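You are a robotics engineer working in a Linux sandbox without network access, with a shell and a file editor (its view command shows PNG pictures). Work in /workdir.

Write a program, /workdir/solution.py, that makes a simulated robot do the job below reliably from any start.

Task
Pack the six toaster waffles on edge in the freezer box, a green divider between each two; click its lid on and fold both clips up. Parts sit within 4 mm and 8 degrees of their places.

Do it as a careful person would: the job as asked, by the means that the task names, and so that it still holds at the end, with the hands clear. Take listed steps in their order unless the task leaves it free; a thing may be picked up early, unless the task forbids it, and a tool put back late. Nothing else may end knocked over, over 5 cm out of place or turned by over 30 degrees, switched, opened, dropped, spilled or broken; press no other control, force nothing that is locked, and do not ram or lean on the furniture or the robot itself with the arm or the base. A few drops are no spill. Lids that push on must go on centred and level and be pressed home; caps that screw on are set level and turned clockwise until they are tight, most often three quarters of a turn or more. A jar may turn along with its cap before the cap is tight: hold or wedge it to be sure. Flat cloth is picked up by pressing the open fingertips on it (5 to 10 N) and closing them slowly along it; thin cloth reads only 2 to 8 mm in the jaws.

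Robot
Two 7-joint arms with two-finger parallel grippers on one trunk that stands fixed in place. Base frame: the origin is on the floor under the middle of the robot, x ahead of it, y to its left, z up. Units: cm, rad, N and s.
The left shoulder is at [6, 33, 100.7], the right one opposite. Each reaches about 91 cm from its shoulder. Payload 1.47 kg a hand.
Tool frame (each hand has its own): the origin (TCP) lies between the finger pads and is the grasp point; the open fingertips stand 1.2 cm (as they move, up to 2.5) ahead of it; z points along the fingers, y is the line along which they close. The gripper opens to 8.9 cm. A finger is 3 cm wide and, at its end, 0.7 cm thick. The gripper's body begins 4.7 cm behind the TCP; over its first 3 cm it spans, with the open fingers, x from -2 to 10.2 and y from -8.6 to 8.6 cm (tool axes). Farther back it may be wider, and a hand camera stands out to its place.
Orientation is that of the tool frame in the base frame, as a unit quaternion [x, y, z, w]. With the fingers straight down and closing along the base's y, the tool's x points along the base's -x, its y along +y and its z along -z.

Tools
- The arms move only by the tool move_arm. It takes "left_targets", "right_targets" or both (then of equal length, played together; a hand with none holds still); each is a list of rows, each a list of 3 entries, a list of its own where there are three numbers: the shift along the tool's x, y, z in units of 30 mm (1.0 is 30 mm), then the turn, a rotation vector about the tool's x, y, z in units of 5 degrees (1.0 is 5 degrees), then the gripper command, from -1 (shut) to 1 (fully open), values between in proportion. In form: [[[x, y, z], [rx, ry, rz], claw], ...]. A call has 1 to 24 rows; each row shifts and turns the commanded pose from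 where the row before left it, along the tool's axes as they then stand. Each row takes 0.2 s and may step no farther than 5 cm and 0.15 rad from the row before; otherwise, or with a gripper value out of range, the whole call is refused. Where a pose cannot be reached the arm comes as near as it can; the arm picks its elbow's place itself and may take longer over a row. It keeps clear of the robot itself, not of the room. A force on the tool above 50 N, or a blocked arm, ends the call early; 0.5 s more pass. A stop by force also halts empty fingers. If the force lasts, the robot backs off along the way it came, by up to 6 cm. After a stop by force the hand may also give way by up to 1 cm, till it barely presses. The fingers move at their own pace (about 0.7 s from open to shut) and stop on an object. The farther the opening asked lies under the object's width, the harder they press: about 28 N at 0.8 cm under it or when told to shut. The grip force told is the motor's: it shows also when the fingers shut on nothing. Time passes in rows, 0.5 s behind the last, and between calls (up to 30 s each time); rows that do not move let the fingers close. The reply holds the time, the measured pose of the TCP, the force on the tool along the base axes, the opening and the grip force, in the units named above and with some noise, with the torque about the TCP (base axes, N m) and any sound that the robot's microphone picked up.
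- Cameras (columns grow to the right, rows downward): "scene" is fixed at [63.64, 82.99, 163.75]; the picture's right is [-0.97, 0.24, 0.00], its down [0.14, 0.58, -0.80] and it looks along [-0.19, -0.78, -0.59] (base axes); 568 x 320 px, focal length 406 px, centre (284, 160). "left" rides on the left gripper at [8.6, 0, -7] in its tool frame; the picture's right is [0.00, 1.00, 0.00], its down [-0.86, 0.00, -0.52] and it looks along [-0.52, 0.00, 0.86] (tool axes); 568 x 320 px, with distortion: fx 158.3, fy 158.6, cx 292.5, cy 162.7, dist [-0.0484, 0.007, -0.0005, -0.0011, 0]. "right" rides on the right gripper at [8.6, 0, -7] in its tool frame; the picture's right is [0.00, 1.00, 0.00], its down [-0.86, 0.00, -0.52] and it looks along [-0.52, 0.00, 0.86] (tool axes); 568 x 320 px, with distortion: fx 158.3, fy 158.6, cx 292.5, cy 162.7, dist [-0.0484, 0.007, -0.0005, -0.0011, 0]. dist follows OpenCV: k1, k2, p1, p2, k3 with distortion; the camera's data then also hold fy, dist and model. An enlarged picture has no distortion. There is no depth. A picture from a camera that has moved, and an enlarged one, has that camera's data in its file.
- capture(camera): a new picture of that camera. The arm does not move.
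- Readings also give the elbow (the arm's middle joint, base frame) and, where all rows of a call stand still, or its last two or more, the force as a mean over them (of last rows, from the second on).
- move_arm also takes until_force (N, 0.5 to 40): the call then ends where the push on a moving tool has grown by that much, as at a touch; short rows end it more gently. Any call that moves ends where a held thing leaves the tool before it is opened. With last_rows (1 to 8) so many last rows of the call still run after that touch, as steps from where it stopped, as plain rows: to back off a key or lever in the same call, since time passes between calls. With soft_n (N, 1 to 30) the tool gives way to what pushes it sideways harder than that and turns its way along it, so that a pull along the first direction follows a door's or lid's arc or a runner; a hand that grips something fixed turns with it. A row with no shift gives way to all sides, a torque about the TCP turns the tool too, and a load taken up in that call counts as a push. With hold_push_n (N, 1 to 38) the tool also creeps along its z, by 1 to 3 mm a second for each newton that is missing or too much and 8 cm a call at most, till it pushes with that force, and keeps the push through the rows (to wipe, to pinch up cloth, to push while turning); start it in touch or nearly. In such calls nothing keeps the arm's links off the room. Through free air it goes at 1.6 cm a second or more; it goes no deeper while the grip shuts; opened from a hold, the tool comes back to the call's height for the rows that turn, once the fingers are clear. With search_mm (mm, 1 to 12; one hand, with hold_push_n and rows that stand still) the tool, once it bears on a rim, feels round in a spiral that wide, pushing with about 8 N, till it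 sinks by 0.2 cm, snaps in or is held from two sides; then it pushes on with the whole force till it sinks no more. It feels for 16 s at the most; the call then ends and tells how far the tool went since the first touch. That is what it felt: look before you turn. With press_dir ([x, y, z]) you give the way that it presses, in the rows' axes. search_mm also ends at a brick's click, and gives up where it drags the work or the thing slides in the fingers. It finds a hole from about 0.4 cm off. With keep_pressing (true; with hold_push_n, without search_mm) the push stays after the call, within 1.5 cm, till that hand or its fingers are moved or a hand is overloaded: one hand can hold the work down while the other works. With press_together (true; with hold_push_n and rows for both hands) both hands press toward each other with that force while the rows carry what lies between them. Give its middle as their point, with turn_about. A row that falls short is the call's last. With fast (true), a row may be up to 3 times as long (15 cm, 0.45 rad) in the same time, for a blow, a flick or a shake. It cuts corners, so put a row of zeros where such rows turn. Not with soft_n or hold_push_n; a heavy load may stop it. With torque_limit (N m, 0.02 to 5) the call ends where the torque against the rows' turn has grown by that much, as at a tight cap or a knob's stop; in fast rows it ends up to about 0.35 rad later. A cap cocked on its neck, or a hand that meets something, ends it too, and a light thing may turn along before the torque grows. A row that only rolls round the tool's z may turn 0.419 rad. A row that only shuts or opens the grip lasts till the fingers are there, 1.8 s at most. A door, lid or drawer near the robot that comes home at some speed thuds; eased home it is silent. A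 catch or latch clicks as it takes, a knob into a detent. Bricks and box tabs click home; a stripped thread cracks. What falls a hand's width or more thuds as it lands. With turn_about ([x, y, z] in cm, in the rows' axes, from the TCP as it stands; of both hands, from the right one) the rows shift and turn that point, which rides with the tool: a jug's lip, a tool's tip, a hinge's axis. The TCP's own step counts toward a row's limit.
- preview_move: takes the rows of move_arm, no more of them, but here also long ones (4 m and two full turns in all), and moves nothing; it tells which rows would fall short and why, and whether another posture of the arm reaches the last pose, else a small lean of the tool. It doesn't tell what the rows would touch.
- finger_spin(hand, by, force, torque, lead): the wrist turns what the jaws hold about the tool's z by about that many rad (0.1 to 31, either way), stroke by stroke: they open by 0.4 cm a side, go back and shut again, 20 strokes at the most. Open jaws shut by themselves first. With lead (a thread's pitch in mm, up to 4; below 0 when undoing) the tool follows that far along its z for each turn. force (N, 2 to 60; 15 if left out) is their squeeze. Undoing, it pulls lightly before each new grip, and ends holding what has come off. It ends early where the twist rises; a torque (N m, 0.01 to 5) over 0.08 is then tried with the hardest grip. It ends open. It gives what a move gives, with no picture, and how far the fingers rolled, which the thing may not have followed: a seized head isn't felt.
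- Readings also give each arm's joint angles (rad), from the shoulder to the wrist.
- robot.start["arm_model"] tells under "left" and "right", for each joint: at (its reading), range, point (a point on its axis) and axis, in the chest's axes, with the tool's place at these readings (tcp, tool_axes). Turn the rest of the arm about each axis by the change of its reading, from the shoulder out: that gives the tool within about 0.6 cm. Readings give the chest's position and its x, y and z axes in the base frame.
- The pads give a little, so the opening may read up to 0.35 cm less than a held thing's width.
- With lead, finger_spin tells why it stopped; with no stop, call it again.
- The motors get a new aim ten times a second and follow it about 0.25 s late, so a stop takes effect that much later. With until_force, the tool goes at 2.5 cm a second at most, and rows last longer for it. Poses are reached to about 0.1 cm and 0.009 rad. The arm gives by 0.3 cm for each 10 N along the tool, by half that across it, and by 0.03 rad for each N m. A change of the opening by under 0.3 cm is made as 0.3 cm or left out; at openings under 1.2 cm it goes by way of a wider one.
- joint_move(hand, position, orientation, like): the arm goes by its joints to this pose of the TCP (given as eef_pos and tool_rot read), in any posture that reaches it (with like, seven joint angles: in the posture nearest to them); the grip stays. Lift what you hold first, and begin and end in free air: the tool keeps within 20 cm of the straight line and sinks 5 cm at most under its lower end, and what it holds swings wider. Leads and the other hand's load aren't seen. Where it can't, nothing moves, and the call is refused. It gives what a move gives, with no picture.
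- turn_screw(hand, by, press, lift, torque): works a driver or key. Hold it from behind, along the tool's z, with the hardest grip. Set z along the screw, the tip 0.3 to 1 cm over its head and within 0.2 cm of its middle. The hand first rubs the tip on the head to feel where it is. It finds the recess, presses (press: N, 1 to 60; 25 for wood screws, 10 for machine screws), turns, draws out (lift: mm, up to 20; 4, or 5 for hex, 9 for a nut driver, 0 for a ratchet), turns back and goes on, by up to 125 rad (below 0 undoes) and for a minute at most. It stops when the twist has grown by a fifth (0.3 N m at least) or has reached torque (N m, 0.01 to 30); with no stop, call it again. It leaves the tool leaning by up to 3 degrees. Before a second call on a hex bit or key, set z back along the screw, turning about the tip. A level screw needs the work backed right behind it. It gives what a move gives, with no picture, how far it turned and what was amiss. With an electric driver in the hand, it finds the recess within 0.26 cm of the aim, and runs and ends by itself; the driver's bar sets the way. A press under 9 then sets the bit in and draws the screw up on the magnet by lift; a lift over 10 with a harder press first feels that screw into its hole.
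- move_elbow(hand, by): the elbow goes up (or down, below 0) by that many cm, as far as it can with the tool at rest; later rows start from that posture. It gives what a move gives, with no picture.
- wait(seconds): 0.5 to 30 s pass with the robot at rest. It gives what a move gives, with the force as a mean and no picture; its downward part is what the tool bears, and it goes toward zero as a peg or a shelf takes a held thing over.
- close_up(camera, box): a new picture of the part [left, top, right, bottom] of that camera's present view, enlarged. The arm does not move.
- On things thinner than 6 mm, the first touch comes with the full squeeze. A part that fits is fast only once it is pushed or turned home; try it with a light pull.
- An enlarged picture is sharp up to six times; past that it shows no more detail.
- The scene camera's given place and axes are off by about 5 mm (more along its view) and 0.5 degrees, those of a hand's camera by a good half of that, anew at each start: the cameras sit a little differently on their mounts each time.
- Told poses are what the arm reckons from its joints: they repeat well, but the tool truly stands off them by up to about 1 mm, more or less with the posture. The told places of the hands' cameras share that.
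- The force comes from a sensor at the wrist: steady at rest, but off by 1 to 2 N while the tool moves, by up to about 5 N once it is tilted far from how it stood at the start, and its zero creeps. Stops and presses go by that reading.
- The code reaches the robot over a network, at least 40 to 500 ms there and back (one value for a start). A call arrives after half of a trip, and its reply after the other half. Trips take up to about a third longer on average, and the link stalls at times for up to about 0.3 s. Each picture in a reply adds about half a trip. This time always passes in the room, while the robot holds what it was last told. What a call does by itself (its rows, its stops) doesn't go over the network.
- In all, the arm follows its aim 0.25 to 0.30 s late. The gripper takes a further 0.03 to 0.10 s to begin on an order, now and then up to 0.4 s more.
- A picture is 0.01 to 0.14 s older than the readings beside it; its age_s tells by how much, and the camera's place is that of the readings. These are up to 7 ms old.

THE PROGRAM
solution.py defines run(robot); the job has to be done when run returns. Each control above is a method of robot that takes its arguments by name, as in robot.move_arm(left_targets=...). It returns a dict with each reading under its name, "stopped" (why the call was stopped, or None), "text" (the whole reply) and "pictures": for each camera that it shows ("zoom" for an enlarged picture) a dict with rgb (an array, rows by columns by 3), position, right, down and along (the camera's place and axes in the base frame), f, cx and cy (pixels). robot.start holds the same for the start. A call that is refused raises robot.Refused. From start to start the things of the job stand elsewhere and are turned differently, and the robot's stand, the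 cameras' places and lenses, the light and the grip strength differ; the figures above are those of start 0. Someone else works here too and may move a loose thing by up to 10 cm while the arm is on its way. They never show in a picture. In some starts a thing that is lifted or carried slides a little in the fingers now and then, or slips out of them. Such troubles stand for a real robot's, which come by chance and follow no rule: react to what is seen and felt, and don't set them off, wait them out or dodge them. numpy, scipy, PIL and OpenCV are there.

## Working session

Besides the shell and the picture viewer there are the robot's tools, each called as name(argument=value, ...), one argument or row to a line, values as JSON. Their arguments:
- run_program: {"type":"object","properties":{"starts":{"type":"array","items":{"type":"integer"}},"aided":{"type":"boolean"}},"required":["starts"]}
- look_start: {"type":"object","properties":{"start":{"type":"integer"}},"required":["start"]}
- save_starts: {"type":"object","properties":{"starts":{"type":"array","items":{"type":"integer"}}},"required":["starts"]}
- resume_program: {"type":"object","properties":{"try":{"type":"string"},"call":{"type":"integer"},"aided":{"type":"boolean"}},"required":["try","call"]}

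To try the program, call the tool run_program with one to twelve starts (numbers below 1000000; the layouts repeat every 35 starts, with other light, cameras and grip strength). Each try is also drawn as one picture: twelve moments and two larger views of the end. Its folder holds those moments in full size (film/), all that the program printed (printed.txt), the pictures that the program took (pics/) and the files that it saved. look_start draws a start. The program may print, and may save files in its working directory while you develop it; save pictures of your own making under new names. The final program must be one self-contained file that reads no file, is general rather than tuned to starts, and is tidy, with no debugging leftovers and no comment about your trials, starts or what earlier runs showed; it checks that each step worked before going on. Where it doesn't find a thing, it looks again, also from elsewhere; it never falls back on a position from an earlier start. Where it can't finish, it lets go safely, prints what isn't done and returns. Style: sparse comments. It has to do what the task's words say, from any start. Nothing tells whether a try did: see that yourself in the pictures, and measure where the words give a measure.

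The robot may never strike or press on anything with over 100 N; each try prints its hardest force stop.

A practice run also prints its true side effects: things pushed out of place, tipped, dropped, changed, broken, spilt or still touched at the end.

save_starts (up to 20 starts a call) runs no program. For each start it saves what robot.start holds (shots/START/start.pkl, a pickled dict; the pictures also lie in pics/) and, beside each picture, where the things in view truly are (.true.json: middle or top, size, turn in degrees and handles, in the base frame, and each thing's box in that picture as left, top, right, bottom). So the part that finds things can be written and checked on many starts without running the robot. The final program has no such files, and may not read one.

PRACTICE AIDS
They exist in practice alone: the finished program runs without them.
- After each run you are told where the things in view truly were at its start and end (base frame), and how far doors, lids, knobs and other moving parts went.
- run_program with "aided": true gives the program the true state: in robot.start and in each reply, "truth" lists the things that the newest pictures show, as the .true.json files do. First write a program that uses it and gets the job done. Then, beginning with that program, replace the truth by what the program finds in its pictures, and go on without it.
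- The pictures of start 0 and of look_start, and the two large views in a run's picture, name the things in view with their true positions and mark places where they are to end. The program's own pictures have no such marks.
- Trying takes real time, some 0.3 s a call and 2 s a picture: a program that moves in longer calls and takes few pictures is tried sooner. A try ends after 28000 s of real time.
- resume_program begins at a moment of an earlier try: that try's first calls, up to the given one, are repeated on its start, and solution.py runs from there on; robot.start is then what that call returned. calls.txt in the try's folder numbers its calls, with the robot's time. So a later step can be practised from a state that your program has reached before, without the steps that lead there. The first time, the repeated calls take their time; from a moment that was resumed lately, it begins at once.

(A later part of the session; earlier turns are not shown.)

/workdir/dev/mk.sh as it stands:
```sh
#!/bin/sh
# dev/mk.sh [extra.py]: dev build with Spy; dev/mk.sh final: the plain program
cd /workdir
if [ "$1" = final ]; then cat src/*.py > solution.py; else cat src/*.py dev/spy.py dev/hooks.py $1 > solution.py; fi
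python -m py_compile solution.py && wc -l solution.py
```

```bash
cd /workdir && dev/mk.sh final && cmp solution.py dev/final_v41.py && echo same && sed -n 1,420p solution.py
```

```text
1102 solution.py
same
"""Pack six waffles and five dividers in the freezer box, click its lid on and shut both clips."""
import itertools
from collections import namedtuple
from contextlib import suppress

import cv2
import numpy as np
from scipy.ndimage import gaussian_filter1d
from scipy.optimize import least_squares, linear_sum_assignment
from scipy.spatial.transform import Rotation

# Sizes in cm. A thing's x runs across the box or rack, its y along it.
COUNTER = 91.1
BOX_X, BOX_Y, BOX_H, WALL, FLOOR, PITCH, ENTRY = 5.5, 9.6, 6.6, 0.3, 0.4, 3.1, 8.0
HINGE_X, HINGE_H, CLIP_LEN, CLIP_Y, SHUT_WIDTH = 6.25, 4.8, 2.65, 2.4, 13.2
LID_H, LID_SEAT, HANDLE_X, HANDLE_Y = 5.0, 6.25, 0.8, 3.5
ARM_LENGTH, WRIST_BACK, WRIST_SIDE = 64.88, 24.68, 7.6
CAMERA_AT, CAMERA_AXIS = np.array([8.6, 0, -7.0]), np.array([-0.52, 0, 0.855])
EASY_POSTURE = [0, -0.5, 0, 1.8, 0, 1.8, 0]
FULL_OPEN, FINGER_HALF = 8.9, 1.5
UP = np.array([0, 0, 1.0])
rad = np.radians

# Weights on a picture's tones under which a thing stands out from its ground by about 1.
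BLUE, GREY, GREEN, GOLD, DARK = (1.1, 0, 0, 0), (5, 0, 0, 0), (0, 1.15, 0, 0), (0, 0, 4.5, 0.15), (0, 0, 0, -1)

Part = namedtuple("Part", "name count x y z corner tone tint spacing stand clear jaw squeeze release")
DIVIDER = Part("divider", count=5, x=5.1, y=0.15, z=3.7, corner=0.6, tone=GREEN, tint=0.77, spacing=3.6,
               stand=4.3, clear=9.2, jaw=1.8, squeeze=0.0, release=1.5)
WAFFLE = Part("waffle", count=6, x=4.95, y=0.85, z=4.95, corner=4.95, tone=GOLD, tint=1.9, spacing=3.7,
              stand=5.75, clear=12.2, jaw=2.7, squeeze=1.63, release=2.05)

# How freely a fit may shift and turn a thing.
LYING = np.array([1, 1, 0, 0, 0, 0.2])
HANGING = np.array([1, 1, 0.4, 0.03, 0.03, 0.2])
# A narrow first pass centres the model on a thin part before its ends are sought.
PART_PASSES = (0.3, 0.9, 0.45, 0.22)

# Tilt, shift and rise of a divider that has fallen into its slot: on the rim, on a corner, on end.
ASKEW = ((14, -0.5, 4.7), (39, 0.5, 3.5), (90, 0.5, 1.4), (-14, 0.5, 4.7), (-39, -0.5, 3.5), (90, -0.5, 1.4))
NUDGES = ((0, 0), (0, 0.2), (0, -0.2), (-0.25, 0), (0.25, 0), (0, 0.4), (0, -0.4))
# A fingertip's way up a clip: its distance from the box's middle and the share of its rise.
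FOLD = ((9.2, 0), (8.4, 0), (8.4, 0), (8.3, 0.16), (8.1, 0.32), (7.8, 0.48), (7.4, 0.66), (7.05, 0.85), (6.87, 1))


class Setback(Exception):
    """A step went wrong and may be tried again."""


class Slip(Setback):
    """The held thing has slipped out of the fingers."""


class Stuck(Exception):
    """The job cannot go on."""


def turn(vector):
    return Rotation.from_rotvec(vector).as_matrix()


def turn_vector(matrix):
    return Rotation.from_matrix(matrix).as_rotvec()


def wrap(angle, period=2 * np.pi):
    return (angle + period / 2) % period - period / 2


def bearing(vector):
    return np.arctan2(vector[1], vector[0])


class Pose:
    def __init__(self, p=(0, 0, 0), r=None):
        self.p = np.array(p, float)
        self.r = np.eye(3) if r is None else r

    def __call__(self, points):
        return np.asarray(points, float) @ self.r.T + self.p

    def __mul__(self, other):
        return Pose(self(other.p), self.r @ other.r)

    def __add__(self, shift):
        return Pose(self.p + shift, self.r)

    def inverse(self):
        return Pose(-self.p @ self.r, self.r.T)

    def at_height(self, z):
        return Pose([self.p[0], self.p[1], z], self.r)

    def facing(self, heading):
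        """The same symmetric thing, with its x as near to the heading as can be."""
        return self if np.cos(self.yaw - heading) >= 0 else self * HALF_TURN

    @property
    def yaw(self):
        return bearing(self.r[:, 0])


HALF_TURN = Pose(r=turn(np.pi * UP))


def level(p, yaw):
    return Pose(p, turn(yaw * UP))


def apart(one, other):
    return np.hypot(*(one.p - other.p)[:2])


def agree(one, other, distance=0.6):
    return apart(one, other) < distance and abs(wrap(one.yaw - other.yaw, np.pi)) < distance / 9


def offsets(part, spacing):
    return [spacing * (k - (part.count - 1) / 2) for k in range(part.count)]


def hand_frame(heading, lean=0.0, roll=0.0):
    """Fingers down, camera toward the heading; lean swings the tips that way, roll to its left."""
    return turn(heading * UP) @ turn([np.pi + roll, 0, 0]) @ turn([0, lean, 0])


def hand_heading(r):
    return np.arctan2(r[1, 0] + r[0, 1], r[0, 0] - r[1, 1])


def tips_ahead(opening):
    return np.interp(opening, [0, 2, 4, 6, 7, FULL_OPEN], [2.47, 2.42, 2.27, 1.97, 1.75, 1.2])


def block(xs, ys, zs):
    return np.array(list(itertools.product(xs, ys, zs)), float)


BOX_BULK = block((-BOX_X, BOX_X), (-BOX_Y, BOX_Y), (0, 9))
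BOX_SIGHT = block((-10, 10), (-10.5, 10.5), (4, 7))
LID_BULK = block((-BOX_X - 0.3, BOX_X + 0.3), (-BOX_Y - 0.3, BOX_Y + 0.3), (0, LID_H))


def hand_shape(opening):
    """Convex pieces that cover the gripper as its own camera sees it, in the tool frame."""
    y, z = opening / 2, tips_ahead(opening)
    finger = np.vstack([block((-1.6, 1.6), (y - 0.05, y + 0.95), [z + 0.12]),
                        block((-1.6, 1.6), (y - 0.05, y + 1.55), (z - 0.7, z - 5))])
    links = np.vstack([block((-1.6, 1.8), (y, y + 2.6), [z - 3.6]), block((-2, 2.1), (0.4 * y, 5.4 + 0.7 * y), [-5.2])])
    return [finger, finger * [1, -1, 1], links, links * [1, -1, 1], block((-2, 3.1), (-9, 9), (-5, -8))]


class View:
    """A picture and its camera, corrected by the camera's error on its mount."""

    def __init__(self, picture, mount=None, hidden=()):
        self.picture, self.rgb = picture, np.ascontiguousarray(picture["rgb"], np.uint8)
        self.focal = np.array([picture["f"], picture.get("fy", picture["f"])])
        self.centre = np.array([picture["cx"], picture["cy"]]) - 0.5
        self.dist = np.array(picture.get("dist", np.zeros(5)), float)
        axes = np.column_stack([picture["right"], picture["down"], picture["along"]])
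        self.told = Pose(picture["position"], Rotation.from_matrix(axes).as_matrix())
        self.pose = self.told * (mount or Pose())
        red, green, blue = cv2.split(np.log(cv2.GaussianBlur(self.rgb.astype(np.float32), (0, 0), 0.7) + 8))
        gold = 2 * green - red - blue - 2.5 * np.maximum(green - red + 0.08, 0)
        lead = green - np.maximum(red, blue) + 0.08
        self.tones = np.dstack([blue - red, np.tanh(np.maximum(5 * lead, 0.8 * lead)), np.maximum(gold, 0), red])
        self.hide(hidden)

    def hide(self, shapes):
        mask = np.zeros(self.rgb.shape[:2], np.uint8)
        for points in shapes:
            pixels = self.project(np.linspace(points[:, None], points[None], 5)).reshape(-1, 2)
            cv2.fillConvexPoly(mask, cv2.convexHull(np.clip(pixels, -9999, 9999).astype(np.int32)), 1)
        self.tones[mask > 0] = np.nan

    def project(self, points):
        c = (np.asarray(points, float) - self.pose.p) @ self.pose.r
        flat = c[..., :2] / np.maximum(c[..., 2:], 1e-2)
        k1, k2, p1, p2, k3 = self.dist
        rr = np.minimum((flat * flat).sum(-1, keepdims=True), 8)
        gain = 1 + rr * (k1 + rr * (k2 + rr * k3)) + 2 * np.clip(flat @ [[p2], [p1]], -0.1, 0.1)
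        return (flat * gain + rr * [p2, p1]) * self.focal + self.centre

    def sample(self, points, image=None):
        """The picture's tones at a grid of points; nan where they cannot be seen."""
        pixels = np.clip(self.project(points), -9, 9999).astype(np.float32)
        return cv2.remap(self.tones if image is None else image, pixels, None, cv2.INTER_LINEAR,
                         borderValue=[np.nan] * 4)


def grid(centre, cells, cell, z):
    steps = np.arange(-cells, cells + 1) * cell
    return np.stack(np.broadcast_arrays(centre[0] + steps, centre[1] + steps[:, None], z), -1)


def edge(start, end, out, tone, depth=1.0, spacing=0.5):
    """Rows of: point, outward direction, direction along, tone weights, depth of the thing behind it."""
    along = np.subtract(end, start)
    count = max(2, round(np.linalg.norm(along) / spacing) + 1)
    rest = [*out, *along / np.linalg.norm(along), *tone, depth]
    return np.array([[*point, *rest] for point in np.linspace(start, end, count)])


def mirrored(rows, axis):
    flip = np.ones(rows.shape[1])
    flip[axis:9:3] = -1
    return np.vstack([rows, rows * flip])


def rectangle(x, y, z, tone, depth=1.0):
    return np.vstack([mirrored(edge((x, 0.4 - y, z), (x, y - 0.4, z), (1, 0, 0), tone, depth, 0.8), 0),
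                      mirrored(edge((0.4 - x, y, z), (x - 0.4, y, z), (0, 1, 0), tone, depth, 0.6), 1)])


def beyond(eye, rows):
    return ((eye - rows[:, :3]) * rows[:, 3:6]).sum(1)


def open_fingers(eye):
    return mirrored(np.vstack([edge((-1.5, 4.53, -2.0), (-1.5, 4.53, 0.7), (0, -1, 0), DARK, spacing=0.3),
                               edge((-1.0, 4.55, 1.15), (1.0, 4.55, 1.15), (0, -1, 0), DARK, spacing=0.3),
                               edge((1.35, 4.82, 1.15), (1.35, 5.07, 1.15), (1, 0, 0), DARK, spacing=0.08),
                               edge((1.35, 5.29, 0.1), (1.35, 5.29, 0.8), (0, 1, 0), DARK, spacing=0.15),
                               edge((1.0, 5.77, -2.0), (1.0, 5.77, -0.5), (0, 1, 0), DARK, spacing=0.2)]), 1)


def clip_edges(eye):
    end, top = HINGE_X + CLIP_LEN, HINGE_H + 0.15
    lip = edge((end, 0.3 - CLIP_Y, top + 0.5), (end, CLIP_Y - 0.3, top + 0.5), (1, 0, 0), BLUE)
    side = edge((HINGE_X, CLIP_Y, top), (end - 0.4, CLIP_Y, top), (0, 1, 0), BLUE, spacing=0.3)
    clips = mirrored(np.vstack([lip, mirrored(side, 1)]), 0)
    clips[beyond(eye, clips) > 0, 2] = top - 0.3
    return clips


def box_edges(eye):
    rim = rectangle(BOX_X, BOX_Y, BOX_H, GREY, WALL / 2)
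    rim[beyond(eye, rim) > 0, 2] = 0
    return np.vstack([rim, clip_edges(eye)])


def full_box_edges(eye):
    """Seen from the side, the waffles hide the rim but not the dividers' tops."""
    z = FLOOR + 2 * DIVIDER.z
    tops = [edge((-4.8, y + DIVIDER.y, z), (4.8, y + DIVIDER.y, z), (0, 1, 0), GREEN, DIVIDER.y, 1.2)
            for y in offsets(DIVIDER, PITCH)]
    return np.vstack([mirrored(np.vstack(tops), 1), clip_edges(eye)])


def lid_edges(eye):
    top = rectangle(BOX_X - 0.06, BOX_Y - 0.08, LID_H, BLUE)
    # Seen along a side, the blue rim below merges with the top.
    slant = beyond(eye, top) / (eye[2] - LID_H)
    return top[(slant < -0.07) | (slant > 0.06)]


def part_edges(part):
    def edges(eye):
        rows, middle = [], np.array([part.x, 0, part.z]) - [part.corner, 0, part.corner]
        if part is DIVIDER:
            rows.append(edge((-4.85, part.y, part.z), (4.85, part.y, part.z), (0, 1, 0), part.tone, part.y))
        else:
            arc = [(4.7 * np.sin(a), part.y, 4.7 * np.cos(a)) for a in rad(np.linspace(-60, 60, 20))]
            rows += [edge(a, b, (0, 1, 0), part.tone, part.y) for a, b in zip(arc[::2], arc[1::2])]
        for side in (-1, 1):
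            centre = middle * [side, 0, 1 if side * eye[0] < part.x else -1]
            sight = eye - centre
            angle = np.arctan2(sight[0], sight[2]) + side * np.arccos(min(1, part.corner / np.hypot(*sight[::2])))
            out = np.array([np.sin(angle), 0, np.cos(angle)])
            tip = centre + part.corner * out
            # The end away from the camera is the crisper one, and counts for more.
            spacing = part.y / (15 if side * eye[0] < -3 else 5)
            rows.append(edge(tip, tip + [0, 0.4 * part.y, 0], out, part.tone, spacing=spacing))
        return mirrored(np.vstack(rows), 1)

    return edges


def row_edges(part):
    def edges(eye):
        rows = part_edges(part)(eye)[::2]
        return np.vstack([rows + y * np.eye(rows.shape[1])[1] for y in offsets(part, part.spacing)])

    return edges


def matches(views, model, guess, reach, swing, cell):
    """Level poses near the guess at which the model's edges show, with a score up to 1, the best first."""
    rows = model(guess.inverse()(views[0].pose.p) if len(views) == 1 and reach < 5 else 40 * UP)
    gap = max(0.2, 1.4 * cell)
    probes = np.stack([rows[:, :3] - rows[:, 3:6] * np.minimum(gap, rows[:, 13:]), rows[:, :3] + rows[:, 3:6] * gap], 1)
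    size = np.linalg.norm(probes[..., :2], axis=-1).max()
    cells, margin = int(reach / cell), int(size / cell) + 2
    tones, groups, counts = np.unique(np.float32(rows[:, 9:13]), axis=0, return_inverse=True, return_counts=True)
    keys = list(zip(np.rint(rows[:, 2] / (2 * cell)) * 2 * cell, groups.ravel()))
    images = [cv2.GaussianBlur(view.tones, (5, 5), 0.3 * cell * view.focal[0] / np.linalg.norm(view.pose.p - guess.p))
              for view in views]
    planes = {}
    for z, group in set(keys):
        points = grid(guess.p, cells + margin, cell, guess.p[2] + z)
        layers = [view.sample(points, image) @ tones[group] for view, image in zip(views, images)]
        planes[z, group] = np.float32(np.ma.masked_invalid(layers).mean(0).filled(np.nan))
    width = 2 * cells + 1
    yaws, scores = guess.yaw + np.linspace(-swing, swing, 2 * int(np.ceil(swing * size / (1.6 * cell))) + 1), []
    for yaw in yaws:
        total, in_sight = np.zeros((2, len(tones), width, width), np.float32)
        for key, pair in zip(keys, np.rint(level((0, 0, 0), yaw)(probes) / cell).astype(int) + margin):
            contrast = np.subtract(*[planes[key][y:y + width, x:x + width] for x, y, _ in pair])
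            seen = np.isfinite(contrast)
            total[key[1]] += np.where(seen, np.clip(contrast, -0.5, 1), 0)
            in_sight[key[1]] += seen
        means = np.maximum(total, 0) / np.maximum(in_sight, (0.55 if len(views) == 1 else 0.9) * counts[:, None, None])
        scores.append(means.prod(0) ** (1 / len(tones)))
    places = grid(guess.p, cells, cell, guess.p[2]).reshape(-1, 3)
    yaws, scores = yaws[np.argmax(scores, 0).ravel()], np.max(scores, 0).ravel()
    while True:
        best = scores.argmax()
        pose = level(places[best], yaws[best])
        yield pose, float(scores[best])
        scores[(abs(pose.inverse()(places)) < [9, 2.4, 1]).all(1)] = 0


def search(views, model, guess, reach, swing=np.pi / 2, cell=0.4):
    return next(matches(views, model, guess, reach, swing, cell))


def trace(view, rows, pose, width):
    """Which rows have an edge in the picture within the width, and where, in the thing's frame."""
    steps = np.linspace(-1.3 * width, 1.3 * width, 53)
    across = rows[:, None, :3] + steps[:, None] * rows[:, None, 3:6]
    tones = np.mean([view.sample(pose(across + side * rows[:, None, 6:9])) for side in (-0.05, 0, 0.05)], 0)
    profile = np.einsum("nsk,nk->ns", tones, rows[:, 9:13])
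    fall = -np.nan_to_num(gaussian_filter1d(profile, 2, axis=1, order=1, truncate=2.5))
    peak = (fall * np.exp(-0.5 * (steps / width) ** 2))[:, 6:-6].argmax(1) + 6
    index = np.arange(len(rows))
    before, at, after = (fall[index, peak + k] for k in (-1, 0, 1))
    fine = np.clip((after - before) / np.maximum(2 * (2 * at - before - after), 1e-9), -1, 1)
    found = (profile[index, peak - 6] - profile[index, peak + 6] > 0.22) & (at >= np.maximum(before, after))
    return found, rows[:, :3] + (steps[peak] + fine * (steps[1] - steps[0]))[:, None] * rows[:, 3:6]


def edge_misses(rows, eye, rays):
    normals = np.cross(rays, rows[:, 6:9])
    return ((rows[:, :3] - eye) * normals).sum(1) / np.linalg.norm(normals, axis=1)


def fit(view, model, pose, play, widths=(0.45, 0.22)):
    """Move the pose, about as freely as play allows per axis, onto the picture's edges.

    Returns it with the share of the edges in sight that agree with it.
    """
    def moved(x):
        return pose * Pose(x[:3] * play[:3], turn(x[3:] * play[3:]))

    def misses(x):
        back = moved(x).inverse()
        return np.concatenate([edge_misses(rows[found], back(view.pose.p), rays @ back.r.T)] + 16 * [0.01 * x])

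    x = np.zeros(6)
    for width in widths:
        rows = model(moved(x).inverse()(view.pose.p))
        found, points = trace(view, rows, moved(x), width)
        rays = moved(x)(points[found]) - view.pose.p
        x = least_squares(misses, x, loss="cauchy", f_scale=width / 4).x
    in_sight = np.isfinite(view.sample(moved(x)(rows[None, :, :3]))[0, :, 0]).sum()
    return moved(x), (abs(misses(x)[:found.sum()]) < 0.11).sum() / max(in_sight, 0.3 * len(rows))


def pinpoint(view, model, guess, least, widths=(0.45, 0.22)):
    """The exact pose of a thing that stands near the guess, or None if it is not there."""
    for _ in range(3):
        pose, score = search([view], model, guess, 1.6, 0.14, 0.15)
        if agree(pose, guess, 1) and score > least:
            return fit(view, model, pose, LYING, widths)[0]
        guess = pose
    return None


def counter_matches(views):
    """Rays of two views each that meet in one speck of the counter."""
    centre = np.mean([view.pose([0, 0, 28]) for view in views], 0)
    sift, cells, cell = cv2.SIFT_create(2500, contrastThreshold=0.012, enable_precise_upscale=True), 280, 0.1
    spots = []
    for view in views:
        grey = view.sample(grid(centre, cells, cell, COUNTER), cv2.cvtColor(view.rgb, cv2.COLOR_RGB2GRAY))
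        keys, codes = sift.detectAndCompute(grey, None)
        places = np.array([[*((np.array(key.pt) - cells) * cell + centre[:2]), COUNTER] for key in keys])
        if len(keys) > 10:
            spots.append((view, places, codes))
    pairs = []
    for (one, places, codes), (two, others, other_codes) in itertools.combinations(spots, 2):
        matches = cv2.BFMatcher(cv2.NORM_L2, True).match(codes, other_codes)
        a, b = places[[m.queryIdx for m in matches]], others[[m.trainIdx for m in matches]]
        near = np.flatnonzero((np.linalg.norm(a - b, axis=1) < 1.8) & [m.distance < 260 for m in matches])
        near = near[::len(near) // 150 + 1]
        pairs.append([(view.told, view.pose.inverse()(points[near])) for view, points in ((one, a), (two, b))])
    return pairs


def mount_error(views, tools):
    """How the camera sits on the hand: the counter has to lie still, the open fingers where they belong."""
    pairs = counter_matches(views)
    fingers, rays = [], []
    for view, tool in zip(views, tools):
        seen = fit(view, open_fingers, tool, (0.5, 0.5, 0.5, 0, 0, 0), (0.9, 0.5, 0.3))[0]
        rows = open_fingers(None)
        found, points = trace(view, rows, seen, 0.25)
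        fingers.append(rows[found])
        rays.append((seen(points[found]) - view.pose.p) @ view.pose.r)
    fingers, rays, camera = np.vstack(fingers), np.vstack(rays), tools[0].inverse() * views[0].told

    def landing(eye, directions):
        directions = directions @ eye.r.T
        return eye.p[:2] + directions[:, :2] * (COUNTER - eye.p[2]) / directions[:, 2:]

    def misses(x):
        mount = Pose(x[:3], turn(x[3:] / 50))
        eye = camera * mount
        gaps = [np.subtract(*[landing(told * mount, part) for told, part in pair]).ravel() for pair in pairs]
```

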